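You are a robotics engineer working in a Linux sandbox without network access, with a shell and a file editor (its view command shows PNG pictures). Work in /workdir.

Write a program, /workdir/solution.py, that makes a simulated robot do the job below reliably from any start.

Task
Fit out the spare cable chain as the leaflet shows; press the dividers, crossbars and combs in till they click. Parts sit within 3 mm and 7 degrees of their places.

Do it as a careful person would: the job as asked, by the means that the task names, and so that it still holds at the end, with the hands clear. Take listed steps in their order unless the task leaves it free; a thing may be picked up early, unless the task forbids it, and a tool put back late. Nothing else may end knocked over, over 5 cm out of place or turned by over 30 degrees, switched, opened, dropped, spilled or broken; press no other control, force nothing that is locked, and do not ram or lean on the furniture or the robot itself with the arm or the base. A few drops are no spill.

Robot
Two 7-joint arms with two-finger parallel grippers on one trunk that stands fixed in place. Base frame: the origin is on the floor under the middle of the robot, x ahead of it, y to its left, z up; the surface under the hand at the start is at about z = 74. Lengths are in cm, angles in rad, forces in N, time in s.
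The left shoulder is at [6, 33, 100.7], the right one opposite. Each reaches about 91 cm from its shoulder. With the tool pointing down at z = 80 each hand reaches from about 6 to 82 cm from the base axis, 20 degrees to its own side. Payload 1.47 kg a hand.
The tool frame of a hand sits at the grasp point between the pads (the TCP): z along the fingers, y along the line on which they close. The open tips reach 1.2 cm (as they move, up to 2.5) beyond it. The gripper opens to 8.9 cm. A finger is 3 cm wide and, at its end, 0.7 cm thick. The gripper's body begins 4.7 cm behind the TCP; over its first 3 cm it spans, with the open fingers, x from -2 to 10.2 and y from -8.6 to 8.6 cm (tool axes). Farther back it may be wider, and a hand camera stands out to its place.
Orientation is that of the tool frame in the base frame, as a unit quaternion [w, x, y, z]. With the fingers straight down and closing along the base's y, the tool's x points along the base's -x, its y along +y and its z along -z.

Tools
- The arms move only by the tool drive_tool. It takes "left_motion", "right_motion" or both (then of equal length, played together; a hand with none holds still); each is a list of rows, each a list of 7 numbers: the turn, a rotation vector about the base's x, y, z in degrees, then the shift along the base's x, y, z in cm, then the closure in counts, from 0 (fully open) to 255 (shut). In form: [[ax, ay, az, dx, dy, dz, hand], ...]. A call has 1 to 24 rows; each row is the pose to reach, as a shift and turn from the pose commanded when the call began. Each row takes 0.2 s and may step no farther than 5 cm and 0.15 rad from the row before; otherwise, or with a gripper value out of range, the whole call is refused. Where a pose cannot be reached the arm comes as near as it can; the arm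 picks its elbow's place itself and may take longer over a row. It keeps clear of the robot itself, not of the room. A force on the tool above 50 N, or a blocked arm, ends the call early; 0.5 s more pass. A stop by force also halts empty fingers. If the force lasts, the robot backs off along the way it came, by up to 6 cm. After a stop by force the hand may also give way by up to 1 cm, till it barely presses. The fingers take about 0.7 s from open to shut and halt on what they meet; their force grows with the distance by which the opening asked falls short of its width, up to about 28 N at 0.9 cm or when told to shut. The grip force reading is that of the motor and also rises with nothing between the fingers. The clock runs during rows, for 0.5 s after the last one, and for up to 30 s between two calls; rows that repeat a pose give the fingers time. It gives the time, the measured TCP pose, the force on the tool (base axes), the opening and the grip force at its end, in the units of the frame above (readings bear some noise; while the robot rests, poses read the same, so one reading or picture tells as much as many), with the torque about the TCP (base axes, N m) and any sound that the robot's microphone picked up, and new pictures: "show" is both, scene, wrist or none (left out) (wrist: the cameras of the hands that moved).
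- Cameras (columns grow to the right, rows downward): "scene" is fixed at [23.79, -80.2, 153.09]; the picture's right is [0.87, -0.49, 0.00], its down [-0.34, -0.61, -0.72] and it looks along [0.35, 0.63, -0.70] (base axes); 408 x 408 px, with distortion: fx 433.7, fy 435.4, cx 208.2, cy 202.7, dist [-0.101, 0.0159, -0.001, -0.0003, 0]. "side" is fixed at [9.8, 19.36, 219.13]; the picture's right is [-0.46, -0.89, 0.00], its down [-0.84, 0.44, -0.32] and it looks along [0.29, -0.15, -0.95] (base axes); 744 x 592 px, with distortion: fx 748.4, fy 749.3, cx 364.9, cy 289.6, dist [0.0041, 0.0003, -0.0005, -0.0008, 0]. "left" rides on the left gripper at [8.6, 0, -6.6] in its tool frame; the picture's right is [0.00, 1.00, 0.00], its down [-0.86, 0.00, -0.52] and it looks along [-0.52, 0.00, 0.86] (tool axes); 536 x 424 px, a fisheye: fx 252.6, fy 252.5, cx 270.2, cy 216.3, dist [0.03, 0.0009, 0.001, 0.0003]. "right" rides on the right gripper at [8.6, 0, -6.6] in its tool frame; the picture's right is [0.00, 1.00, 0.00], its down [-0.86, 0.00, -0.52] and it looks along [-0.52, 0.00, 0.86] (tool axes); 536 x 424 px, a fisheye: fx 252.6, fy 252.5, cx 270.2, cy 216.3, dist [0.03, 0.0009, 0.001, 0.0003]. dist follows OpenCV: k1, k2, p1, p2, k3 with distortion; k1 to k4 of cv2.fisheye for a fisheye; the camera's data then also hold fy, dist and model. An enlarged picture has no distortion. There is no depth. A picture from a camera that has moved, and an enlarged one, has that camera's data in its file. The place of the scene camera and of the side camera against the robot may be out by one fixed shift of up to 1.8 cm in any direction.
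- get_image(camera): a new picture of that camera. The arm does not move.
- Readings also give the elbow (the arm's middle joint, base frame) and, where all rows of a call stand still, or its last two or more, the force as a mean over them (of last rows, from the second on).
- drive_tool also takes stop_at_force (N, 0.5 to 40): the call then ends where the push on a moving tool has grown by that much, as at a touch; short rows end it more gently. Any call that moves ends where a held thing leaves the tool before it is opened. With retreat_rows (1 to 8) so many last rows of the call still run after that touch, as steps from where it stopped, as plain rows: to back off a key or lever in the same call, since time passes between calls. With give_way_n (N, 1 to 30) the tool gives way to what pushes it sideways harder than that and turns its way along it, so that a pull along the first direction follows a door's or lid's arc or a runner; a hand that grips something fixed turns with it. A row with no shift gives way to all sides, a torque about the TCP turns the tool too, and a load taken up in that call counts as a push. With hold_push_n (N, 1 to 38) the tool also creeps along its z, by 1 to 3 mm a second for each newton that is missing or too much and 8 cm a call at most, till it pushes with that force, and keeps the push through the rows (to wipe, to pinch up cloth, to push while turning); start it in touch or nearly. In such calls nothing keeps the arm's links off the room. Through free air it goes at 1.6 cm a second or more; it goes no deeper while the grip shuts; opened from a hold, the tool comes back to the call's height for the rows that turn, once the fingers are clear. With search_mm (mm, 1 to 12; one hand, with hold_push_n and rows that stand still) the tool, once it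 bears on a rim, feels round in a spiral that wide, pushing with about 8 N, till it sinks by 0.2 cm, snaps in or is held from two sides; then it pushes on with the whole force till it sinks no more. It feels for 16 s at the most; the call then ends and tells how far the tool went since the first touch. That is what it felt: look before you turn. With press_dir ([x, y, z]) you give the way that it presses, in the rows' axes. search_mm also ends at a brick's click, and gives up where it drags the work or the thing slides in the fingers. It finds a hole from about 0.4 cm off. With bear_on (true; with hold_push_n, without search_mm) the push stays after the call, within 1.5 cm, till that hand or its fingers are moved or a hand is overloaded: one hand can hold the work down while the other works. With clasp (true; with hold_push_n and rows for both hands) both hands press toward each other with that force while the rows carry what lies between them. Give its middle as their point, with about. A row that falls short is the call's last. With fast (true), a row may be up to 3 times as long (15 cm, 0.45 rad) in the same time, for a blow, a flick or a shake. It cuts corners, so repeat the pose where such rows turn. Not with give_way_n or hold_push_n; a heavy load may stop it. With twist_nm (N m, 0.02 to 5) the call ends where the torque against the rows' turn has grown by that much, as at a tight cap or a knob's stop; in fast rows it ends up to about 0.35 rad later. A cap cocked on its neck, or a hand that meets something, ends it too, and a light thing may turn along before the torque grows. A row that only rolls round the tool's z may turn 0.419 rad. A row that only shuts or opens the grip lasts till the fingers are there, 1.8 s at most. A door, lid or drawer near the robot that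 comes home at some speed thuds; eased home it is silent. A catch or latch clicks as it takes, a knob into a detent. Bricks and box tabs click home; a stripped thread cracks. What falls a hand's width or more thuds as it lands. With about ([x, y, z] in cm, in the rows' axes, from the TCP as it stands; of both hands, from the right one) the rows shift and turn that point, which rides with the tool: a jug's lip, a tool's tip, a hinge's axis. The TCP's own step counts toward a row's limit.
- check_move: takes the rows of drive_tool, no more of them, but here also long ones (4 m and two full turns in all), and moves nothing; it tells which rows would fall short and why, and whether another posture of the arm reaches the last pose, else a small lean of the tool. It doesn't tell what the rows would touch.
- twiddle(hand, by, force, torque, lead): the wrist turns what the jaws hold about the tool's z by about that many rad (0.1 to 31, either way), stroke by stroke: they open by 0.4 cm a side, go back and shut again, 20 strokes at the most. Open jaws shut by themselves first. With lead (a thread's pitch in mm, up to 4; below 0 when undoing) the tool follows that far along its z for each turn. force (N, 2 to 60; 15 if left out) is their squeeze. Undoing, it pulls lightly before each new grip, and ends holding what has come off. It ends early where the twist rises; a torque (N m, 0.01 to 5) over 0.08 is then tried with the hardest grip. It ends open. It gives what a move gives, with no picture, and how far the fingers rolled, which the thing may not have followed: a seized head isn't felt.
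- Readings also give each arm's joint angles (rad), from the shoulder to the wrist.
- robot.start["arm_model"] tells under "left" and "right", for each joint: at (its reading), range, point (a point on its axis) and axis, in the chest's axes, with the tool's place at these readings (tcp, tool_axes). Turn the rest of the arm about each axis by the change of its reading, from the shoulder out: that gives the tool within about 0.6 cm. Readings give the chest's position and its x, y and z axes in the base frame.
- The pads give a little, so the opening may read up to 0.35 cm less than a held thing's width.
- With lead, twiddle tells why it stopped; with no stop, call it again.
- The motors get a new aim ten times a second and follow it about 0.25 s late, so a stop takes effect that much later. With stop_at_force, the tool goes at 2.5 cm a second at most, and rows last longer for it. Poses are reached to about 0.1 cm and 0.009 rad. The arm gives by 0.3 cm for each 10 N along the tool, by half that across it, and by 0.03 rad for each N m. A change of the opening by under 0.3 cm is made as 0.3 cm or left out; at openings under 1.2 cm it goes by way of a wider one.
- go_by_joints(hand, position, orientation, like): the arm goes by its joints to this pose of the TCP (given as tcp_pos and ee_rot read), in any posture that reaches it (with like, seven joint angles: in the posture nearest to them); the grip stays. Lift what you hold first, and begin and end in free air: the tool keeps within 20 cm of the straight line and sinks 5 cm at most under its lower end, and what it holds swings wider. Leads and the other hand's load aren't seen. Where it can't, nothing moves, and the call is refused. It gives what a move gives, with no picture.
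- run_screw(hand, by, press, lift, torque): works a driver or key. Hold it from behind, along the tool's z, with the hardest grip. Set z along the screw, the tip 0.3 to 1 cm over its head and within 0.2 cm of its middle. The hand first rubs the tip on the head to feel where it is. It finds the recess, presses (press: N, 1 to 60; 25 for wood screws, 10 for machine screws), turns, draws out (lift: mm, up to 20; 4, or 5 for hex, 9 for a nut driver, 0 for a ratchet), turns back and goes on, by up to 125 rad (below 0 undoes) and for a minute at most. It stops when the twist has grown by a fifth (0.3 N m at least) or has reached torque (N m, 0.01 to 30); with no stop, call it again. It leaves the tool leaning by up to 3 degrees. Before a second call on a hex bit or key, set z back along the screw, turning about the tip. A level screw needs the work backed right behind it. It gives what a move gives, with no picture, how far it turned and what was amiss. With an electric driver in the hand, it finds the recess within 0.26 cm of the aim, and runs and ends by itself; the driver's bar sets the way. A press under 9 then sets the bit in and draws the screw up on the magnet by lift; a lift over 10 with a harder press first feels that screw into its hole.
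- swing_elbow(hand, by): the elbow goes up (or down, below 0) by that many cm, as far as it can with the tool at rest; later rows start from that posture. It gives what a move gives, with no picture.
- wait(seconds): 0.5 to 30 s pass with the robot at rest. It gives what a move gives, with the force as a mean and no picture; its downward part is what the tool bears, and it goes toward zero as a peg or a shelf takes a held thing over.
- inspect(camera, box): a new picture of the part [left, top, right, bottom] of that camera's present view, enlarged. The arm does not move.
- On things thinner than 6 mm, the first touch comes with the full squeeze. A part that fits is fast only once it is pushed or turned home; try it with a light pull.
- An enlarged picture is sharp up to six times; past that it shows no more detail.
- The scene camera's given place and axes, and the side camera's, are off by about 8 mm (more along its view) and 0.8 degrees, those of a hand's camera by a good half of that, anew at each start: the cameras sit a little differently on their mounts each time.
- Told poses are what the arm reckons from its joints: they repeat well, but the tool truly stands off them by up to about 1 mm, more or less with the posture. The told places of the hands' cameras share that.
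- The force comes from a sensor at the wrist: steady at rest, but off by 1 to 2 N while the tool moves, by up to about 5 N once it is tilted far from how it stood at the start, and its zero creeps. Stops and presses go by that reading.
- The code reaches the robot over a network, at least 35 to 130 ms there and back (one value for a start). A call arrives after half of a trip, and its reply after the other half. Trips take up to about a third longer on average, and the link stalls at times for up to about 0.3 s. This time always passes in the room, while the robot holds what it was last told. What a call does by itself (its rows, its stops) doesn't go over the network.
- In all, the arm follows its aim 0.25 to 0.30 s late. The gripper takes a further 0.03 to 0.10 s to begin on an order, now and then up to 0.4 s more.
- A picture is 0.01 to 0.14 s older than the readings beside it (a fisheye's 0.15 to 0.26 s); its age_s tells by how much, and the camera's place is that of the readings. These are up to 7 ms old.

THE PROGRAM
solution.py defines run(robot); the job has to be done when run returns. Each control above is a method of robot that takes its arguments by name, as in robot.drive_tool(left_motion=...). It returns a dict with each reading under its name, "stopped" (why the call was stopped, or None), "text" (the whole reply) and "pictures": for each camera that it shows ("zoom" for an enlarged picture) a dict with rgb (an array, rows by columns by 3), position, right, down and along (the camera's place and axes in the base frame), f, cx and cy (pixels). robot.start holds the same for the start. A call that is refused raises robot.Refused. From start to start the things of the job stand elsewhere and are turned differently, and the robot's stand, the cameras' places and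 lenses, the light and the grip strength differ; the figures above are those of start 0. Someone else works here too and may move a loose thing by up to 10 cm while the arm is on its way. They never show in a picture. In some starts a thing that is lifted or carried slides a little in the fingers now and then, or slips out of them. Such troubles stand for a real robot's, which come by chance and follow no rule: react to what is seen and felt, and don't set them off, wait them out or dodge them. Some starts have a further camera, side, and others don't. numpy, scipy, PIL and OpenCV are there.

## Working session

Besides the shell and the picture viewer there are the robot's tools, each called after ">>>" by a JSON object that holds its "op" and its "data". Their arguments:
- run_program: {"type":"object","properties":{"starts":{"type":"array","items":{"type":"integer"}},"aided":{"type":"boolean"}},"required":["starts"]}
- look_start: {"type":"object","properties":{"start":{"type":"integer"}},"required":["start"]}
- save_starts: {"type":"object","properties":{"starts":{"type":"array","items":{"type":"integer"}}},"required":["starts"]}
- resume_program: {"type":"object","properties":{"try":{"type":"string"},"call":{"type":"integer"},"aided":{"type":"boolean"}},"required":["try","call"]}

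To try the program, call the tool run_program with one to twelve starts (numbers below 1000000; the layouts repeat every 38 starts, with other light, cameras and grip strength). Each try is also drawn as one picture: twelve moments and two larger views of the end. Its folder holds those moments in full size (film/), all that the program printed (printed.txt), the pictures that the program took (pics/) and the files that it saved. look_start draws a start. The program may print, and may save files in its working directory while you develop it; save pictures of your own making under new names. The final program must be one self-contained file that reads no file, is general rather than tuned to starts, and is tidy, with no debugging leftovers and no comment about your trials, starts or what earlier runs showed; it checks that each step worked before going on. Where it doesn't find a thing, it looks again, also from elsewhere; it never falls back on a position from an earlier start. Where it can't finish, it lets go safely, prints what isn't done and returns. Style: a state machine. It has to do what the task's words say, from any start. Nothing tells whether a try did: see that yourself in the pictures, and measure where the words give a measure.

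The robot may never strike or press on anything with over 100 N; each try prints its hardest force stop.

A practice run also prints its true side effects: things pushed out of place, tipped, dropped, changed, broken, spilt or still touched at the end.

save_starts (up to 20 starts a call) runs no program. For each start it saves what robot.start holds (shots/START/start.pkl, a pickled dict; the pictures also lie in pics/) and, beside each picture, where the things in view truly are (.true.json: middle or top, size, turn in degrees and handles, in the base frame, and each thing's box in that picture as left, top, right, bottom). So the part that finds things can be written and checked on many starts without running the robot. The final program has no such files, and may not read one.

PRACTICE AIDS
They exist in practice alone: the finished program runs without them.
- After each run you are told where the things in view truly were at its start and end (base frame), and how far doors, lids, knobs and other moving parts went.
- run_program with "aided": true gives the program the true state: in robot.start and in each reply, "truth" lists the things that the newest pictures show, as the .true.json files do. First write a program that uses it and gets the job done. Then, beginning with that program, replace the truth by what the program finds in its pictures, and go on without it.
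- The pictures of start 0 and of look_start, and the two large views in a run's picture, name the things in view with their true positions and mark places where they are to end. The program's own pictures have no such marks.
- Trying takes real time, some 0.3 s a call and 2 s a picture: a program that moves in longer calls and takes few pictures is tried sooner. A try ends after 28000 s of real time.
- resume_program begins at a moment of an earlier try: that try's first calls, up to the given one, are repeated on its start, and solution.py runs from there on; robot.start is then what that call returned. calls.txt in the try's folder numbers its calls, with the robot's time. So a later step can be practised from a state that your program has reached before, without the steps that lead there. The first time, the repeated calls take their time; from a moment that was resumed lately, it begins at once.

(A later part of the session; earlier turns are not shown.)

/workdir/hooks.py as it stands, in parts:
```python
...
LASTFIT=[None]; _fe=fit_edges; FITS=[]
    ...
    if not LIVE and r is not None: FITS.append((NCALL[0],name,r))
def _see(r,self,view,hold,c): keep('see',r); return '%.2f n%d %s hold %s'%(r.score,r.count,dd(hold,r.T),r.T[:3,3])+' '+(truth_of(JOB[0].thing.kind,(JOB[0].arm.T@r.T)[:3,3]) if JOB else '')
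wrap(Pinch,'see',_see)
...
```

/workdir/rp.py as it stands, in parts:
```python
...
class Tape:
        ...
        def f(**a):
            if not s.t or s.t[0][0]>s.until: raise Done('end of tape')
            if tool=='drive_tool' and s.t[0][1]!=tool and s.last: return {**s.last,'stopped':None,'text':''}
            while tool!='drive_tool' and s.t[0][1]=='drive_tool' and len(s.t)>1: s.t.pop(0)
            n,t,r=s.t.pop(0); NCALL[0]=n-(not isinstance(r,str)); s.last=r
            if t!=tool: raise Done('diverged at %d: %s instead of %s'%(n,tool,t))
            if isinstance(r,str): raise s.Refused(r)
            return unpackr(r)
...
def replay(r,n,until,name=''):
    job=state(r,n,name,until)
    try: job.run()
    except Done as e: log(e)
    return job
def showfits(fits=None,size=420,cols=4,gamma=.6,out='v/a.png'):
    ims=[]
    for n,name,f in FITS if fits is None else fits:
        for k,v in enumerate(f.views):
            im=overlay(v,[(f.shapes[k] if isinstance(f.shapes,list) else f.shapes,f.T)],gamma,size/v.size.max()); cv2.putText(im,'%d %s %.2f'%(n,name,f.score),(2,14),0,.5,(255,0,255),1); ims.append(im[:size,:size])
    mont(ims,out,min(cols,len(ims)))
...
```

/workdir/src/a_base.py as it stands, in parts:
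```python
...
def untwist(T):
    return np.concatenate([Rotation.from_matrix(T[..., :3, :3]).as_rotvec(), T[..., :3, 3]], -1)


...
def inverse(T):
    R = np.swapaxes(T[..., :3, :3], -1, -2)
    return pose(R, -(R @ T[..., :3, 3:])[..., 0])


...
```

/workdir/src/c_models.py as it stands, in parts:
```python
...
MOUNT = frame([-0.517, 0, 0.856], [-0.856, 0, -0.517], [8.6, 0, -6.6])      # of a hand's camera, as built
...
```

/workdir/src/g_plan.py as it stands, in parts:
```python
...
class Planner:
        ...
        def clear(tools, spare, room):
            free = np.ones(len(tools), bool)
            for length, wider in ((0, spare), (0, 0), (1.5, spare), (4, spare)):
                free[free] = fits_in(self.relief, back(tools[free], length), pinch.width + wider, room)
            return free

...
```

View /workdir/runs/047_start126/film.png

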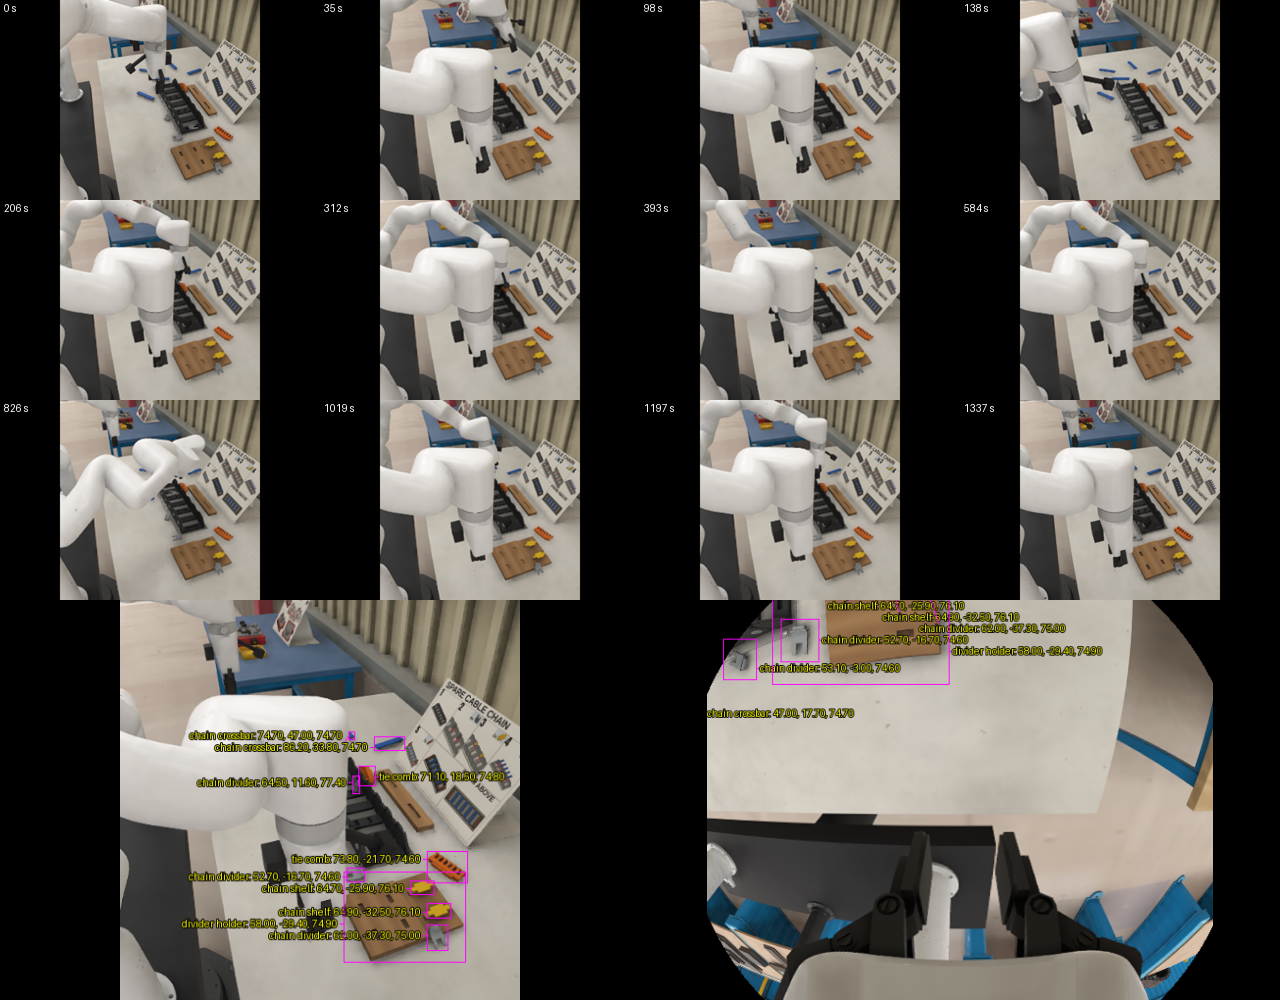

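```bash
cd /workdir && sed -n 1,20p runs/047_start126/log.txt | cut -c1-200; sed -n 58p runs/047_start126/log.txt; sed -n 99p runs/047_start126/log.txt; grep -n "relocate\|refit_chain\|verify" runs/047_start126/log.txt | cut -c1-200 | head -50
```

```text
== calibrate  call 0 cpu 0 setbacks 0
#1 4 go_by l 0  [35.99, 40.01, 100.02] F [0.0, 0.1, 0.2] w 8.88 0.0 
#2 7 go_by r 0  [35.49, -41.98, 105.12] F [-0.1, 0.1, -0.3] w 8.88 0.0 
#3 9 drive r 2  [35.51, -41.97, 105.12] F [0.1, 0.0, -0.5] w 2.56 0.0 
#5 pic right [200, 240, 340, 380]
#6 11 drive r 2  [35.51, -41.97, 105.12] F [0.3, 0.0, -0.3] w 5.68 0.1 
#8 pic right [180, 215, 360, 395]
#9 14 drive r 2  [35.51, -41.97, 105.12] F [0.1, -0.2, -0.4] w 8.88 0.1 
#11 pic right [120, 250, 250, 380]
#12 pic right [290, 250, 420, 380]
#13 17 go_by r 0  [36.06, -39.97, 100.03] F [0.4, -0.4, -0.1] w 8.88 0.0 
#14 18 go_by l 0  [35.5, 42.0, 105.13] F [-0.3, 0.1, 0.2] w 8.88 0.0 
#15 20 drive l 2  [35.52, 42.01, 105.13] F [-0.2, 0.0, 0.0] w 2.56 0.0 
#17 pic left [200, 240, 340, 380]
#18 23 drive l 2  [35.52, 42.01, 105.13] F [-0.1, 0.1, 0.1] w 5.68 0.0 
#20 pic left [180, 215, 360, 395]
#21 25 drive l 2  [35.52, 42.01, 105.13] F [-0.2, 0.1, 0.0] w 8.88 0.0 
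#23 pic left [120, 250, 250, 380]
#24 pic left [290, 250, 420, 380]
== survey  call 24 cpu 2 setbacks 0
    update ('[62.38  5.31 74.  ] r[-0.  0.  0.]', 15, 'leafl [92.7  3.7 74. ] 0.62 | divid [ 58.1 -29.4  74. ] 0.82 | comb  [76.6  5.3 74. ] 0.66 | shelf [ 64.9 -32.5  76.1] 0.88 | shelf [ 64.7 -25.9  76.1] 0.87 | comb [ 73.8 -21.7  74.6] 0.87 | comb [71.8 18.8 74.8] 0.74 | cross [47.7 18.  74.7] 0.85 | cross [56.2 45.5 74.7] 0.84 | cross [75.3 47.3 74.7] 0.78 | cross [61.7 32.7 74.7] 0.75 | divid [ 61.8 -14.1  75.6] 0.91 | divid [ 61.9 -37.3  75. ] 0.83 | divid [ 52.7 -16.8  74.5] 0.80 | cross [87.  34.1 74.7] 0.69') (33.4s)
    update ('[62.38  5.31 74.  ] r[-0.  0.  0.]', 16, 'leafl [92.7  3.7 74. ] 0.62 | divid [ 58.1 -29.4  74. ] 0.82 | comb  [76.6  5.3 74. ] 0.66 | shelf [ 64.9 -32.5  76.1] 0.88 | shelf [ 64.7 -25.9  76.1] 0.87 | comb [ 73.8 -21.7  74.6] 0.87 | comb [71.8 18.8 74.8] 0.74 | cross [47.7 18.  74.7] 0.85 | cross [56.2 45.5 74.7] 0.84 | cross [75.3 47.3 74.7] 0.78 | cross [61.7 32.7 74.7] 0.75 | divid [ 61.8 -14.1  75.6] 0.91 | divid [ 61.9 -37.3  75. ] 0.83 | divid [ 52.7 -16.8  74.5] 0.80 | cross [87.  34.1 74.7] 0.69 | divid [53.8 -2.7 74.6] 0.72') (4.4s)
107:    refit_chain True 0.53 n662 moved [-0.14 -0.29  0.  ] now [62.26  5.02 74.  ] r[-0.  0. -0.] (0.2s)
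108:    relocate True 0.90 d[-0.02 -0.06  0.  ] r[ 0.  0. -0.] at [ 61.74 -14.14  75.65] tilt 97  (0.6s)
116:    verify 0.90 n231 d[ 0.    0.04 -0.06] r[ 0.1  0.1 -0. ]  (0.0s)
149:    refit_chain False 0.20 n327 moved [0. 0. 0.] now [62.26  5.02 74.  ] r[-0.  0. -0.] (0.1s)
155:    refit_chain True 0.41 n315 moved [ 0.11 -0.21 -0.01] now [62.39  4.81 73.99] r[-0.   0.   0.1] (0.1s)
179:    refit_chain True 0.39 n325 moved [-0.03 -0.03  0.  ] now [62.35  4.77 73.99] r[-0.   0.   0.1] (0.1s)
184:    refit_chain True 0.45 n320 moved [ 0.04  0.07 -0.01] now [62.39  4.84 73.98] r[-0.   0.   0.1] (0.1s)
208:    refit_chain False 0.19 n324 moved [0. 0. 0.] now [62.39  4.84 73.98] r[-0.   0.   0.1] (0.1s)
214:    refit_chain True 0.44 n318 moved [-0.01  0.02  0.  ] now [62.38  4.86 73.99] r[-0.   0.   0.1] (0.1s)
250:    refit_chain True 0.67 n641 moved [-0.4  -0.04  0.02] now [61.99  4.82 74.01] r[-0.  -0.   0.2] (0.2s)
251:    relocate True 0.63 d[ 0.34 -0.1   0.07] r[   1.4   -1.1 -179.6] at [65.08 11.46 77.46] tilt 1  (2.7s)
259:    verify 0.82 n228 d[-0.32 -0.14 -0.  ] r[-0.4  0.7 -0.7]  (0.0s)
274:    refit_chain True 0.74 n661 moved [-0.02 -0.   -0.01] now [61.98  4.82 74.  ] r[-0.  -0.   0.2] (0.2s)
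275:    relocate True 0.63 d[-0.01  0.   -0.04] r[-0.1  0.  -0.1] at [65.07 11.46 77.42] tilt 1  (3.0s)
283:    verify 0.64 n224 d[-0.12  0.21 -0.  ] r[0.8 0.5 0.1]  (0.0s)
306:    relocate True 0.69 d[-0.09  0.11  0.03] r[-1.   0.2 -0.5] at [39.92  0.06 76.24] tilt 0  (0.6s)
315:    verify 0.80 n230 d[ 0.13  0.18 -0.  ] r[ 0.3  0.2 -0.4]  (0.0s)
329:    refit_chain True 0.37 n331 moved [ 0.44 -0.06 -0.01] now [62.41  4.76 73.99] r[-0.   0.   0.1] (0.1s)
334:    refit_chain True 0.43 n325 moved [-0.03  0.1  -0.  ] now [62.38  4.85 73.99] r[-0.   0.   0.1] (0.1s)
357:    refit_chain True 0.38 n319 moved [ 0.01 -0.09  0.  ] now [62.4   4.76 73.99] r[-0.   0.   0.1] (0.1s)
362:    refit_chain True 0.43 n319 moved [-0.    0.09 -0.  ] now [62.39  4.85 73.99] r[-0.   0.   0.1] (0.1s)
392:    relocate True 0.73 d[-0.09  0.11  0.02] r[   0.    -0.1 -179.9] at [39.89  0.08 76.22] tilt 0  (0.6s)
401:    verify 0.92 n230 d[ 0.22 -0.14  0.  ] r[-0.2 -0.6 -0.2]  (0.0s)
415:    refit_chain False 0.20 n332 moved [ 0. -0.  0.] now [62.39  4.85 73.99] r[-0.   0.   0.1] (0.1s)
420:    refit_chain True 0.44 n327 moved [-0.01  0.03 -0.  ] now [62.39  4.88 73.99] r[-0.   0.   0.1] (0.1s)
450:    relocate True 0.72 d[-0.17  0.23 -0.04] r[ 0.2 -0.2  0. ] at [39.92  0.18 76.16] tilt 0  (0.5s)
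459:    verify 0.92 n230 d[ 0.21 -0.17 -0.  ] r[-0.1 -0.6 -0.1]  (0.0s)
473:    refit_chain True 0.42 n337 moved [-0.15 -0.11 -0.  ] now [62.24  4.76 73.98] r[-0.   0.   0.1] (0.1s)
478:    refit_chain True 0.51 n314 moved [0.16 0.09 0.  ] now [62.4   4.86 73.98] r[-0.   0.   0.1] (0.1s)
507:    refit_chain True 0.70 n639 moved [-0.44 -0.03  0.  ] now [61.96  4.83 73.99] r[-0.  -0.   0.1] (0.2s)
508:    relocate True 0.64 d[ 0.48  0.1  -0.02] r[   1.8   -0.4 -178.7] at [65.43 11.14 77.37] tilt 1  (2.5s)
517:    verify 0.80 n169 d[-0.47  0.32 -0.  ] r[ 0.4  1.6 -0.4]  (0.0s)
532:    refit_chain True 0.73 n681 moved [-0.01 -0.03  0.02] now [61.95  4.79 74.01] r[-0.  -0.   0.1] (0.2s)
533:    relocate True 0.76 d[-0.12  0.55 -0.99] r[  -0.9 -120.3 -129.3] at [65.36 14.41 76.39] tilt 85  (1.3s)
542:    verify 0.48 n277 d[-0.29  0.01  0.06] r[0.2 0.2 0.2]  (0.0s)
557:    refit_chain True 0.68 n657 moved [ 0.05  0.39 -0.03] now [62.    5.19 73.98] r[-0.  -0.   0.2] (0.2s)
558:    relocate True 0.79 d[ 0.43 -0.63  0.3 ] r[ -5.2 160.4  79.3] at [65.72 15.53 76.73] tilt 42  (2.0s)
567:    verify 0.84 n236 d[-0.17 -0.03 -0.  ] r[ 0.2 -0.  -0.2]  (0.0s)
582:    refit_chain True 0.70 n684 moved [-0.03 -0.37  0.03] now [61.98  4.81 74.01] r[-0.  -0.   0.2] (0.2s)
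583:    relocate True 0.66 d[-0.03  0.23 -0.3 ] r[-0.6  0.3 -2.9] at [65.7  15.2  76.64] tilt 43  (2.2s)
593:    verify 0.87 n270 d[-0.3   0.15 -0.06] r[ 0.2  0.9 -0.4]  (0.0s)
608:    refit_chain True 0.69 n678 moved [ 0.03  0.02 -0.01] now [62.    4.84 74.  ] r[-0.  -0.   0.1] (0.2s)
609:    relocate True 0.80 d[-2.1   0.48 -1.38] r[ 43.7 -81.3 -13.6] at [63.08 14.76 75.26] tilt 87  (1.2s)
616:    refit_chain True 0.68 n665 moved [-0.03  0.01 -0.  ] now [61.97  4.85 74.  ] r[-0.  -0.   0.1] (0.2s)
617:    relocate True 0.79 d[-0.06  0.02 -0.  ] r[ 0.1 -0.2 -0.1] at [63.03 14.78 75.26] tilt 87  (0.5s)
626:    verify 0.86 n229 d[-0.32 -0.08 -0.06] r[-0.1 -0.3  0. ]  (0.0s)
641:    refit_chain True 0.63 n669 moved [ 0.06 -0.02  0.  ] now [62.02  4.83 74.  ] r[-0.  -0.   0.1] (0.2s)
642:    relocate True 0.79 d[ 0.31 -0.19 -0.02] r[-0.3  1.9  4.9] at [63.83 14.71 75.26] tilt 86  (1.1s)
651:    verify 0.82 n255 d[-0.22 -0.11 -0.01] r[-0.5 -0.1 -0.2]  (0.1s)
667:    refit_chain True 0.59 n653 moved [-0.02  0.05  0.01] now [62.01  4.88 74.01] r[-0.  -0.   0.1] (0.2s)
```

```bash
cd /workdir && cat src/d_view.py
```

```text
# ---------------------------------------------------------------------------
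# Pictures, and finding a shape's pose in them
# ---------------------------------------------------------------------------
EDGE_BINS = 12
COLOURS = {     # tests on log(red / green), log(blue / green) and green, each against the table's
    "blue": lambda r, b, g: (b > 0.4) & (b > -0.75 * r),
    "orange": lambda r, b, g: r > 0.43,
    "yellow": lambda r, b, g: (b < -0.7) & (r < 0.35),
    "wood": lambda r, b, g: (r > 0.13) & (r < 0.36) & (b < -0.19) & (b > -0.55),
    "grey": lambda r, b, g: (b - r > 0.05) & (b - r < 0.22) & (g > 0.36) & (g < 0.92),
    "black": lambda r, b, g: (g < 0.36) & (np.abs(b - r) < 0.3),
}


def sample(image, pixels):
    pixels = pixels.astype(np.float32)
    return cv2.remap(image, pixels[..., 0], pixels[..., 1], cv2.INTER_LINEAR, borderMode=cv2.BORDER_REPLICATE)


def table_colour(pictures):
    pixels = np.vstack([rgb[::8, ::8].reshape(-1, 3) for rgb in pictures]).astype(float)
    bright = pixels[pixels[:, 1] >= np.median(pixels[:, 1])]
    clear = bright[bright.max(1) <= max(250, np.percentile(bright.max(1), 10))]
    return np.median(clear / clear[:, 1:2], axis=0) * np.median(bright[:, 1])


class View:
    """An enlarged (hence undistorted) picture, the pose T of its camera, the known bodies, as
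    (shape, pose) pairs, that hide parts of it, and the colour that the table has in it."""

    def __init__(self, rgb, f, centre, T, blockers=(), white=None):
        self.rgb, self.f, self.centre, self.T = rgb, f, np.array(centre, float), T
        self.blockers, self.white = list(blockers), white
        self.size = np.array(rgb.shape[1::-1])

    @property
    def eye(self):
        return self.T[:3, 3]

    def local(self, points):
        return (points - self.eye) @ self.T[:3, :3]

    def project(self, points):
        p = self.local(points)
        return self.f * p[..., :2] / np.maximum(p[..., 2:], 1e-3) + self.centre

    def scale(self, point):
        """Pixels per cm at that point."""
        return self.f / max(self.local(point)[2], 1.0)

    def on_plane(self, pixels, height):
        xy = (np.asarray(pixels, float) - self.centre) / self.f
        rays = np.concatenate([xy, np.ones_like(xy[..., :1])], -1) @ self.T[:3, :3].T
        return self.eye + rays * (height - self.eye[2]) / np.minimum(rays[..., 2:], -1e-3)

    def holds(self, pixels, border=3):
        return ((pixels > border) & (pixels < self.size - 1 - border)).all(-1)

    def cut(self, point, radius, scale, blockers=()):
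        """The part of the view round a point, at no more than scale pixels per cm, with further blockers."""
        middle, half = self.project(point), radius * self.scale(point)
        low, high = (np.clip(middle + s * half, 0, self.size).astype(int) for s in (-1, 1))
        ratio = min(1.0, scale / self.scale(point))
        if (high - low).min() * ratio < 12:
            return None
        return self.window(low, high, ratio, blockers)

    def window(self, low, high, ratio, blockers=()):
        rgb = self.rgb[low[1]:high[1], low[0]:high[0]]
        if ratio < 1:
            rgb = cv2.resize(rgb, None, fx=ratio, fy=ratio, interpolation=cv2.INTER_AREA)
        return View(rgb, self.f * ratio, (self.centre - low + 0.5) * ratio - 0.5, self.T,
                    [*self.blockers, *blockers], self.white)

    def reduced(self, ratio, blockers=()):
        return self.window(np.zeros(2, int), self.size, ratio, blockers)

    @cached_property
    def hues(self):
        rgb = cv2.GaussianBlur(self.rgb.astype(np.float32), (0, 0), 1.0) / self.white.astype(np.float32)
        red, green, blue = np.moveaxis(np.log(rgb + 0.02), 2, 0)
        return red - green, blue - green, rgb[..., 1]

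    def tint(self, colour):
        """Where the picture has that colour. The blurred rim of a blue thing does not count as grey."""
        mask = COLOURS[colour](*self.hues).astype(np.float32)
        return mask * (1 - cv2.dilate(self.tint("blue"), np.ones((7, 7), np.uint8))) if colour == "grey" else mask

    @cached_property
    def tone(self):
        return np.sqrt(self.rgb.astype(np.float32) + 4)

    @cached_property
    def nearness(self):
        """For each pixel one over the depth of the nearest blocker."""
        canvas = np.zeros(self.size[::-1], np.float32)
        for shape, T in self.blockers:
            T = inverse(self.T) @ T
            for corners, faces in zip(shape.solids, shape.faces):
                p = corners @ T[:3, :3].T + T[:3, 3]
                if p[:, 2].min() < 0.5:
                    continue
                pixels = self.f * p[:, :2] / p[:, 2:] + self.centre
                if (pixels.max(0) < 0).any() or (pixels.min(0) > self.size).any():
                    continue
                normals = faces[:, :3] @ T[:3, :3].T
                offsets = faces[:, 3] - normals @ T[:3, 3]
                n = -normals[offsets > 1e-3] / offsets[offsets > 1e-3, None]
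                paint(canvas, pixels, np.c_[n[:, :2] / self.f, n[:, 2] - n[:, :2] @ self.centre / self.f])
        return canvas

    def shows(self, points, slack=0.2):
        """Which points lie in the picture with no blocker in front of them."""
        pixels = self.project(points)
        u, v = np.moveaxis(np.clip(pixels + 0.5, 0, self.size - 1).astype(int), -1, 0)
        return self.holds(pixels) & (self.nearness[v, u] * (self.local(points)[..., 2] - slack) < 1)

    @cached_property
    def edge_maps(self):
        """For each direction of the normal, the distance (pixels) to the nearest such edge."""
        smooth = cv2.GaussianBlur(self.tone, (0, 0), 0.8)
        gx, gy = (cv2.Sobel(smooth, cv2.CV_32F, *order, scale=1 / 8) for order in ((1, 0), (0, 1)))
        xx, yy, xy = (gx * gx).sum(2), (gy * gy).sum(2), (gx * gy).sum(2)
        size, normal = np.sqrt(xx + yy), np.arctan2(2 * xy, xx - yy) / 2
        limit = 1000 * max(0.12, 3 * np.percentile(size, 30))
        dx, dy = ((1000 * size * f(normal)).astype(np.int16) for f in (np.cos, np.sin))
        edge = cv2.Canny(dx, dy, 0.7 * limit, 1.3 * limit, L2gradient=True) > 0
        maps = []
        for k in range(EDGE_BINS):
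            like = np.cos(2 * (normal - np.pi * k / EDGE_BINS)) > np.cos(2 * np.radians(20))
            maps.append(cv2.distanceTransform((~(edge & like)).astype(np.uint8), cv2.DIST_L2, 3))
        return np.minimum(maps, 200)


def edge_jacobian(f, R, points, local, normals):
    """How edge points (body frame; local: camera frame) move along their image normals as the
    body, turned by R against the camera, twists in its own frame."""
    depth = local[..., 2:]
    g = np.concatenate([normals, -(normals * local[..., :2]).sum(-1, keepdims=True) / depth], -1)
    g = (g * (f / depth)) @ R
    return np.concatenate([np.cross(points, g), g], -1)


def match(shape, poses, views, tolerance, tints, spread=None):
    """The merit of each of many poses: how well the shape's edges meet the pictures' edges, to
    within tolerance (cm), and how well it covers its colour. With spread, also the poses after
    one step toward these edges."""
    edges, faces = shape.aspects
    merit, H, g = 0, 0, 0
    for view, tint in zip(views, tints):
        T = (inverse(view.T) @ poses).astype(np.float32)
        R, Rt, t = T[:, :3, :3], T[:, :3, :3].transpose(0, 2, 1), T[:, None, :3, 3]
        aspect = (-(t @ R)[:, 0] @ SIGHTS.T.astype(np.float32)).argmax(1)
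        width, height = map(int, view.size)

        def cells(u, v):
            return np.clip(v, 0, height - 1).astype(np.int32) * width + np.clip(u, 0, width - 1).astype(np.int32)

        def place(points):
            local = points @ Rt + t
            u, v = (float(view.f) * local[..., k] / local[..., 2] + float(view.centre[k] + 0.5) for k in (0, 1))
            shown = (u > 1) & (v > 1) & (u < width - 1) & (v < height - 1)
            return local, u, v, shown & (view.nearness.take(cells(u, v)) * (local[..., 2] - 0.3) < 1)

        points = edges[aspect, :, 0]
        local, u, v, shown = place(points)
        along = edges[aspect, :, 1] @ Rt
        line = along[..., :2] * local[..., 2:] - local[..., :2] * along[..., 2:]
        normal = np.arctan2(-line[..., 0], line[..., 1])
        layer = np.round(normal * (EDGE_BINS / np.pi)).astype(np.int32) % EDGE_BINS * (width * height)
        miss = view.edge_maps.take(layer + cells(u, v))
        reach = np.maximum(tolerance * float(view.f) / t[..., 2], 1.2)
        hit = 1 / (1 + (miss / reach) ** 2)
        merit = merit + np.where(shown, hit, 0.45).mean(1)
        if tint is not None:
            _, fu, fv, open_to_view = place(faces[aspect])
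            merit = merit + 0.5 * (np.where(open_to_view, tint.take(cells(fu, fv)), 0.6).mean(1) - 1)
        if spread is not None:
            nu, nv = np.cos(normal), np.sin(normal)
            ahead, behind = (view.edge_maps.take(layer + cells(u + s * nu, v + s * nv)) for s in (1, -1))
            J = edge_jacobian(float(view.f), R, points, local, np.stack([nu, nv], -1))
            weighted = (J * (shown * hit ** 2 / reach ** 2)[..., None]).transpose(0, 2, 1)
            H, g = H + weighted @ J, g + weighted @ (miss * np.clip((behind - ahead) / 2, -1, 1))[..., None]
    if spread is None:
        return merit / len(views)
    step = np.linalg.solve(H + np.diag(0.5 / np.square(spread)), g)[..., 0]
    return merit / len(views), poses @ twist(1.3 * step)


def search(shape, guesses, views, spread, tints=None, keep=150, best=4, coarse=1.0):
    """The few unlike poses that match the views best, starting from many guesses; coarse scales
    the tolerances."""
    tints = tints or [None] * len(views)
    if len(guesses) > keep:
        merit = np.concatenate([match(shape, guesses[k:k + 1000], views, 0.25 * coarse, tints)
                                for k in range(0, len(guesses), 1000)])
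        guesses = guesses[np.argsort(-merit)[:keep]]
    for k, tolerance in enumerate((0.3, 0.3, 0.25, 0.2, 0.15, 0.15, 0.1, 0.1, 0.07, 0.07)):
        merit, guesses = match(shape, guesses, views, tolerance * coarse, tints, spread)
        if k in (4, 7):
            guesses = guesses[np.argsort(-merit)[:max(12, len(guesses) // 2)]]
    found = []
    for T in guesses[np.argsort(-match(shape, guesses, views, 0.06 * coarse, tints))]:
        if len(found) < best and all(apart(shape, T, other) > 0.2 * coarse for other in found):
            found.append(T)
    return found


def apart(shape, A, B):
    """How far the corners of a part lie apart in two poses, or in poses that look alike."""
    return np.linalg.norm(apply(A, shape.corners) - apply(B @ shape.alike, shape.corners), axis=2).max(1).min()


def colour_merit(shape, T, view, tint):
    """The share of the shape's outline that is filled with its colour, less the share of its rim that is."""
    inside = np.zeros(view.size[::-1], np.uint8)
    for corners in shape.solids:
        pixels = np.clip(view.project(apply(T, corners)), -1e4, 1e4)
        cv2.fillConvexPoly(inside, cv2.convexHull(np.round(pixels * 16).astype(np.int32)), 1, shift=4)
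    free = view.nearness * (view.local(T[:3, 3])[2] - 0.6) < 1
    core = cv2.erode(inside, np.ones((3, 3), np.uint8)) > 0
    rim = cv2.dilate(inside, np.ones((9, 9), np.uint8)) > cv2.dilate(inside, np.ones((3, 3), np.uint8))
    filled, spilt = (tint[part & free].sum() / max((part & free).sum(), 20) for part in (core, rim))
    return filled - spilt


def face_up(shape, T, views):
    """The pose T; for a crossbar turned over if the face that the views show is ridged where it
    should be plain, or plain where its lugs should be."""
    votes = []
    for view, end in itertools.product(views if shape is CROSSBAR else (), (-1, 1)):
        sight = unit(apply(inverse(T), view.eye) - [0, 4.65 * end, 0.35])
        spots = np.meshgrid(np.linspace(-0.5, 0.5, 7), end * np.arange(3.6, 5.5, 0.05), 0.7 * (sight[2] > 0))
        spots = apply(T, np.stack(spots, -1)[:, :, 0])
        if abs(sight[2]) > 0.45 and view.shows(spots, 1.2).all():
            shade = np.log(sample(view.tone[..., 2], view.project(spots)).mean(1))
            ridged = np.abs(ndimage.gaussian_filter1d(shade, 1.5, order=2, mode="nearest")).max() > 0.008
            votes.append(ridged == (sight[2] > 0))
    return T @ shift(0, 0, 0.7) @ turn(Y, 180) if sum(votes) > len(votes) / 2 else T


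def belief(T, spread, axes=np.eye(4)):
    """A prior on a pose: T, with six deviations that are given along some other frame's axes."""
    turned = np.kron(np.eye(2), axes[:3, :3].T @ T[:3, :3])
    return T, turned.T @ np.diag(1 / np.square(spread)) @ turned


def find_edges(view, pixels, normals, reach):
    """For each pixel the offset, along its normal, of the likeliest edge, and its strength."""
    step = max(0.5, reach / 12)
    along = np.arange(-np.ceil((reach + 3) / step), np.ceil((reach + 3) / step) + 1) * step
    tangents = normals[:, ::-1] * [1, -1]
    line = pixels[:, None] + normals[:, None] * along[:, None]
    profile = sum(sample(view.tone, line + tangents[:, None] * s) for s in (-1.6, 0, 1.6)) / 3
    sigma = max(0.9, 0.8 * step)
    slope = np.linalg.norm(ndimage.gaussian_filter1d(profile, sigma / step, axis=1, order=1), axis=2)
    slope *= sigma / step
    left, mid, right = slope[:, :-2], slope[:, 1:-1], slope[:, 2:]
    near = np.exp(-0.5 * (along[1:-1] / (0.6 * reach)) ** 2) * (np.abs(along[1:-1]) <= reach)
    merit = (mid > left) * (mid >= right) * near * mid / (mid + 0.4)
    k, rows = merit.argmax(1), np.arange(len(pixels))
    left, mid, right = left[rows, k], mid[rows, k], right[rows, k]
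    offset = along[k + 1] + step * 0.5 * (left - right) / np.minimum(left - 2 * mid + right, -1e-6)
    found = merit[rows, k] > 0
    return np.where(found, offset, 0), np.where(found, mid, 0)


def edge_samples(shape, T, view, limit=400):
    """Edge points (body frame) that the view should show, their image normals, and which are outlines."""
    def choose(points):
        shown = np.flatnonzero(view.shows(apply(T, points)))
        return shown[evenly(len(shown), limit)]

    points, tangents, _, outline = shape.seen_edges(apply(inverse(T), view.eye), choose)
    line = view.project(apply(T, points + 0.01 * tangents)) - view.project(apply(T, points))
    return points, unit(line)[:, ::-1] * [1, -1], outline


def best_shift(shape, T, views, spread, step):
    """T, shifted within about twice the spread (base axes) to where its edges meet most of the views' edges."""
    grid = np.stack(np.meshgrid(*[step * np.arange(-n, n + 1) for n in np.round(2 * np.array(spread) / step)]), -1)
    grid = grid.reshape(-1, 1, 3)
    merit, total = np.zeros(len(grid)), 20
    for view in views:
        points, normals, _ = edge_samples(shape, T, view, 200)
        if len(points):
            layer = np.round(np.arctan2(normals[:, 1], normals[:, 0]) * EDGE_BINS / np.pi).astype(int) % EDGE_BINS
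            points = apply(T, points)
            u, v = np.moveaxis(np.clip(view.project(points + grid) + 0.5, 0, view.size - 1).astype(int), -1, 0)
            reach = max(1.0, 0.6 * step * view.scale(points.mean(0)))
            merit += (1 / (1 + (view.edge_maps[layer, v, u] / reach) ** 2)).sum(1)
            total += len(points)
    return shift(grid[np.argmax(merit / total - 0.01 * ((grid[:, 0] / spread) ** 2).sum(1)), 0]) @ T


class Fit:
    """A body's pose T, the share of its edges that the pictures confirm, and the number of edge points seen."""

    def __init__(self, T, score, count):
        self.T, self.score, self.count = T, score, count


def fit_edges(shapes, T, views, reaches, prior, play=0.0):
    """Refine a pose on the views. shapes: the body, or one for each view; reaches: search widths
    (cm) of the rounds; prior: a belief; play: how far (cm) each view may sit off its place."""
    shapes = shapes if isinstance(shapes, list) else [shapes] * len(views)
    centre, firmness = prior
    n = 6 + 2 * len(views)
    slide = np.zeros((len(views), 2))
    for k, reach in enumerate(reaches):
        if k < 2:
            samples = [edge_samples(shape, T, view) for shape, view in zip(shapes, views)]
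        seen = []
        for view, (points, normals, outline), moved in zip(views, samples, slide):
            if len(points) < 8:
                seen.append(None)
                continue
            scale = view.scale(apply(T, points).mean(0))
            pixels = view.project(apply(T, points)) + moved
            width = max(2.0, reach * scale)
            offset, strength = find_edges(view, pixels, normals, width)
            seen.append((pixels + normals * offset[:, None], strength, scale, width))
        for _ in range(3):
            H, g = np.zeros((n, n)), np.zeros(n)
            good = total = 0
            for j, (view, (points, normals, outline), data) in enumerate(zip(views, samples, seen)):
                own = slice(6 + 2 * j, 8 + 2 * j)
                stiffness = 1 / (play * data[2] + 1e-3) ** 2 if data else 1.0
                H[own, own] += stiffness * np.eye(2)
                g[own] -= stiffness * slide[j]
                if not data:
                    continue
                target, strength, scale, width = data
                world, worth = apply(T, points), np.where(outline, 1, 0.4)
                miss = ((target - view.project(world) - slide[j]) * normals).sum(1)
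                J = np.zeros((len(miss), n))
                J[:, :6] = edge_jacobian(view.f, view.T[:3, :3].T @ T[:3, :3], points, view.local(world), normals)
                J[:, own] = normals
                sigma = 0.3 * width
                w = worth * (strength / (strength + 0.25) / (1 + (miss / sigma) ** 2) / (2 * sigma)) ** 2
                w *= min(1.0, 60 / worth.sum())
                H += J.T @ (J * w[:, None])
                g += J.T @ (w * miss)
                hit = np.exp(-0.5 * (miss / max(0.8, 0.03 * scale)) ** 2) * np.minimum(strength / 0.15, 1)
                good, total = good + hit @ worth, total + worth.sum()
            H[:6, :6] += firmness
            g[:6] -= firmness @ untwist(inverse(centre) @ T)
            step = np.linalg.solve(H, g)
            T = T @ twist(step[:6])
            slide += step[6:].reshape(-1, 2)
    return Fit(T, good / max(total, 30), total)


def calibrate(views, openings):
    """The true mount of a hand's camera, from views of its fingers at several openings, or None."""
    shapes = [finger_tips(opening) for opening in openings]
    grid = np.stack(np.meshgrid(*[np.arange(-1.5, 1.51, 0.12)] * 3), -1).reshape(-1, 3)
    contrast = np.zeros(len(grid))
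    for view, shape in zip(views, shapes):
        points, _, across, outline = shape.seen_edges(view.eye)
        rim = np.flatnonzero(outline & (points[:, 2] > -1))
        grey = view.rgb.mean(2)
        dark = cv2.GaussianBlur((grey < 0.45 * np.percentile(grey, 85)).astype(np.float32), (0, 0), 4)
        for k in rim[evenly(len(rim), 40)]:
            inside, outside = (sample(dark, view.project(points[k] + s * across[k] + grid[None])) for s in (-0.1, 0.1))
            contrast += (inside - outside)[0]
    fit = fit_edges(shapes, shift(grid[contrast.argmax()]), views, (0.15, 0.1, 0.06, 0.04, 0.03, 0.02, 0.02),
                    belief(np.eye(4), [0.03] * 3 + [2.0] * 3))
    return inverse(fit.T) @ MOUNT if fit.score > 0.4 else None
```

```bash
cd /workdir && cat > t30.py <<'E'
# replay calibrations
exec(open('rp.py').read())
_cal=calibrate; OUT=[]
def calibrate(views,openings):
    m=_cal(views,openings); f=LASTFIT[0]; FITS.append((NCALL[0],'cal',f)); OUT.append((f.score,f.count,m)); return m
quiet=len(sys.argv)>2
_log=log
def log(*a): pass
for r in sys.argv[1:]:
    OUT.clear()
    STOP=lambda self,name: name=='survey'
    job=replay(r,0,60,'calibrate')
    _log(r,' | '.join('%.2f n%d %s'%(s,n,None if m is None else 'r%s t%s'%(np.degrees(untwist(inverse(MOUNT)@m)[:3]),untwist(inverse(MOUNT)@m)[3:])) for s,n,m in OUT))
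if not quiet: showfits(size=400)
E
python t30.py 47_126; python t30.py 47_{124..135}; cat src/c_models.py | sed -n 1,75p
```

```text
47_126 0.88 n945 r[ 0.2   0.13 -0.17] t[-0.15  0.09 -0.74] | 0.63 n938 r[ 0.59 -0.02 -0.19] t[ 0.08  0.24 -0.13]
47_124 0.90 n928 r[ 0.14 -0.22 -0.25] t[-0.65 -0.08 -0.15] | 0.84 n942 r[0.29 0.14 0.08] t[-0.17  0.26 -0.44]
47_125 0.86 n947 r[0.2  0.01 0.09] t[-0.13  0.2  -0.81] | 0.84 n938 r[-0.03  0.13 -0.15] t[-0.48  0.09 -0.47]
47_126 0.88 n945 r[ 0.2   0.13 -0.17] t[-0.15  0.09 -0.74] | 0.63 n938 r[ 0.59 -0.02 -0.19] t[ 0.08  0.24 -0.13]
47_127 0.85 n912 r[-0.14 -0.25  0.67] t[-0.35 -0.51  0.22] | 0.85 n924 r[-0.61 -0.44  0.12] t[-0.51 -0.15  0.03]
47_128 0.84 n942 r[-0.34  0.18  0.07] t[ 0.37  0.09 -0.8 ] | 0.90 n927 r[-0.52  0.1   0.23] t[ 0.89 -0.29 -0.35]
47_129 0.88 n784 r[-0.03 -0.1   0.11] t[-0.06 -0.38  1.17] | 0.88 n892 r[-0.31 -0.05  0.63] t[-0.17 -0.67  0.45]
47_130 0.92 n889 r[-0.57 -0.45  0.04] t[-0.58  0.52  0.75] | 0.84 n944 r[ 0.46  0.58 -0.04] t[ 0.08 -0.52 -1.13]
47_131 0.83 n943 r[0.09 0.03 0.32] t[ 0.24  0.26 -0.59] | 0.88 n939 r[-0.22  0.12  0.24] t[-0.42  0.01 -0.52]
47_132 0.87 n942 r[-0.28 -0.31  0.06] t[ 0.31  0.06 -1.16] | 0.89 n931 r[-0.15  0.28 -0.01] t[ 0.25 -0.18 -0.02]
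47_133 0.89 n929 r[-0.33 -0.11 -0.53] t[ 0.14 -0.08  0.3 ] | 0.84 n895 r[-0.37  0.21  0.06] t[ 0.16 -0.01  0.91]
47_134 0.88 n937 r[ 0.06 -0.5  -0.14] t[ 0.13 -0.42  0.01] | 0.80 n942 r[0.42 0.16 0.18] t[ 0.16 -0.14 -0.23]
47_135 0.82 n928 r[-0.13  0.17  0.18] t[ 0.17 -0.5   0.09] | 0.85 n934 r[-0.12  0.28 -0.04] t[-0.02  0.38 -0.05]


# ---------------------------------------------------------------------------
# The things of the job, and the gripper
# ---------------------------------------------------------------------------
PITCH = 6.2         # of the chain's links, which follow one another along its y axis
FLOOR = 1.2         # top of the links' floor bars over the table
COMB_Y = 18.75      # of the slots in the end brackets
DIVIDER_X = 1.8     # of the slots in the floor bars


def divider_solids():
    prongs = [prism([(s * 0.54, 0.4), (s * 1.3, 0.4), (s * 1.3, 2.2), (s * 0.76, 2.2), (s * 0.54, 1.8)],
                    1, (-0.2, 0.2)) for s in (-1, 1)]
    return [box(2.0, 0.88, (-2.2, -1.6)), box(2.6, 1.2, (-1.6, -1.3)), box(2.6, 0.4, (-1.3, 0.4)), *prongs]


def comb_solids():
    solids = [box(0.88, 6.0, (-1.9, -1.3)), box(1.2, 8.8, (-1.3, -0.1))]
    for y in 1.3 * np.arange(-3, 4):
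        solids += [box(1.2, (y - 0.3, y + 0.3), (-0.1, 1.5)), box(1.2, (y - 0.5, y + 0.5), (1.5, 1.9))]
    return solids


def crossbar_solids():
    return [box(2.2, 11.6, (0.0, 0.7))] + [box(1.8, (s * 4.4, s * 4.9), (-0.7, 0.0)) for s in (-1, 1)]


def shelf_solids():
    return [box(2.4, 3.0, 0.4)] + [box(1.0, (s * 1.5, s * 2.6), 0.4) for s in (-1, 1)]


def slab(xs, ys, zs, columns=(), rows=()):
    """A slab with a hole wherever one of the columns (from x, to x) crosses one of the rows."""
    x, y = [xs[0], *np.ravel(columns), xs[1]], [ys[0], *np.ravel(rows), ys[1]]
    return ([box(xs, y[k:k + 2], zs) for k in range(0, len(y), 2)]
            + [box(x[k:k + 2], row, zs) for row in rows for k in range(0, len(x), 2)])


def spans(middles, length):
    return [(m - length / 2, m + length / 2) for m in middles]


def chain_floor():
    solids = [box(14.8, 42, (0, 0.4))]
    for y in (-COMB_Y, *PITCH * np.arange(-2, 3), COMB_Y):
        slots = {PITCH: (spans((-DIVIDER_X, DIVIDER_X), 1.0), spans([y], 2.1)),
                 COMB_Y: (spans([0], 6.12), spans([y], 1.0))}.get(abs(y), ())
        solids += slab((-5, 5), (y - 1.6, y + 1.6), (0.41, FLOOR), *slots)
    return solids


def chain_walls():
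    solids = []
    for side in (-1, 1):
        x = (side * 5.0, side * 5.8)
        for y in PITCH * np.arange(-2, 3):
            solids.append(box(x, (y - 1.18, y + 1.18), (0.4, 5.1)))
        for y in PITCH * np.arange(-1.5, 2):
            solids.append(box(x, (y - 1.92, y + 1.92), (0.4, 5.8)))
        for s in (-1, 1):
            outline = [(13.58, 0.4), (20.35, 0.4), (20.35, 2.5), (17.45, 5.8), (13.58, 5.8)]
            solids.append(prism([(s * y, z) for y, z in outline], 0, x))
    return solids


def divider_holder_solids():
    ribs = [box((s * 2.8, s * 3.85), (3.5, 10.1), (0.87, 1.9)) for s in (-1, 1)]
    pockets = slab((-7.5, 7.5), (-10.5, 2.2), (0.87, 1.6), spans((-3.3, 3.3), 2.2), spans((-7.5, -1.0), 1.05))
    return [box(15, 21, (0, 0.87)), *pockets, *ribs]


def rounded(half, front, back, radius, both):
    """Outline (x, z) of a plate with round corners at its front, or at both ends."""
    t = np.linspace(0, np.pi / 2, 5)
```

```bash
cd /workdir && python t30.py 47_126; sed -n 75,132p src/c_models.py
```

```text
47_126 0.88 n945 r[ 0.2   0.13 -0.17] t[-0.15  0.09 -0.74] | 0.63 n938 r[ 0.59 -0.02 -0.19] t[ 0.08  0.24 -0.13]
    t = np.linspace(0, np.pi / 2, 5)
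    side = list(zip(half - radius * (1 - np.sin(t)), front - radius * (1 - np.cos(t))))
    side += [(x, front + back - z) for x, z in side[::-1]] if both else [(half, back)]
    return side + [(-x, z) for x, z in side[::-1]]


DIVIDER = Shape(divider_solids(), 0.1, 0.05)
COMB = Shape(comb_solids(), 0.15, 0.05)
CROSSBAR = Shape(crossbar_solids(), 0.15, 0.06)
SHELF = Shape(shelf_solids(), 0.1, 0.04, alike=(np.eye(4), HALF_TURN, turn(X, 180), turn(Y, 180)))
CHAIN_FLOOR = Shape(chain_floor(), 0.2, 0.03)
CHAIN_WALLS = Shape(chain_walls())
DIVIDER_HOLDER = Shape(divider_holder_solids(), 0.3, 0.03)
COMB_HOLDER = Shape([box(27, 5, (0, 1.0)),
                     *slab((-13.5, 13.5), (-2.5, 2.5), (1.0, 1.7), spans((-7, 7), 6.2), spans([0], 1.05))], 0.3, 0.03)
FINGER_TIP = Shape([prism(rounded(1.47, -0.12, -3.86, 0.29, True), 1, (0, 0.2)),
                    prism(rounded(1.59, 0, -3.99, 0.38, False), 1, (0.2, 0.7))])
LEAFLET = Shape([box(19.3, 42, (0, 0.4)),
                 prism([(-9.65, 0.4), (9.25, 26.5), (9.65, 26.2), (-9.1, 0.4)], 1, (-21, 21))], 0.5)

OPEN = 8.89         # the gripper's widest opening
PER_COUNT = 0.035   # and how much it closes for each count
MOUNT = frame([-0.517, 0, 0.856], [-0.856, 0, -0.517], [8.6, 0, -6.6])      # of a hand's camera, as built
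PALM = Shape([box(4.6, 10.4, (-8, -4.6)), prism([(-2.3, -5), (2.3, -5), (3.7, -15), (-3.7, -15)], 1, (-5.2, 5.2)),
              box((-5.6, 0), 3.4, (-12, -8.3)),
              np.vstack([apply(MOUNT, box(3.2, 3.2, (-3.0, 0.1))), box((2, 4), 3.2, (-15, -11))]),
              prism(5 * np.c_[np.cos(np.arange(8) * np.pi / 4), np.sin(np.arange(8) * np.pi / 4)], 2, (-30, -15))])


def tip_of(opening):
    """How far the finger tips reach beyond the TCP."""
    return np.sqrt(30.25 - (opening / 2 - 0.9) ** 2) - 2.984


@lru_cache(maxsize=32)
def finger_tips(opening):
    side = shift(0, opening / 2, tip_of(opening))
    lean = turn(Y, -0.14)
    return Shape.joined([(FINGER_TIP, lean @ side), (FINGER_TIP, lean @ HALF_TURN @ side)], 0.08)


@lru_cache(maxsize=64)
def fingers(opening):
    """Both fingers with their links."""
    y, z = opening / 2, tip_of(opening)
    knee = np.array([5.35, -3.9]) + opening * np.array([0.365, -0.3])
    links = [(y + 0.5, z - 3.9), (y + 1.7, z - 3.9), knee + [0, 0.5], knee - [0, 0.9], (5.2, -10), (1.4, -7.5)]
    side = [box(3.18, (y, y + 0.7), (z - 4, z - 0.38)),
            prism(rounded(1.59, z, z - 0.5, 0.38, False), 1, (y, y + 0.7)),
            box(1.58, (y + 0.7, y + 1.39), (z - 4, z - 1.14)),
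            box(2.9, (y + 0.5, y + 1.7), (z - 5.1, z - 3.9)),
            prism([(y + 0.5, z - 4.5), (y + 1.7, z - 4.5), (2.6, -7.5), (1.4, -7.5)], 0, (-1.8, 1.8)),
            prism(links, 0, (-0.8, 0.8))]
    return Shape(side + [apply(HALF_TURN, solid) for solid in side])


def gripper(T, opening):
    return [(fingers(round(opening, 1)), T), (PALM, T)]
```

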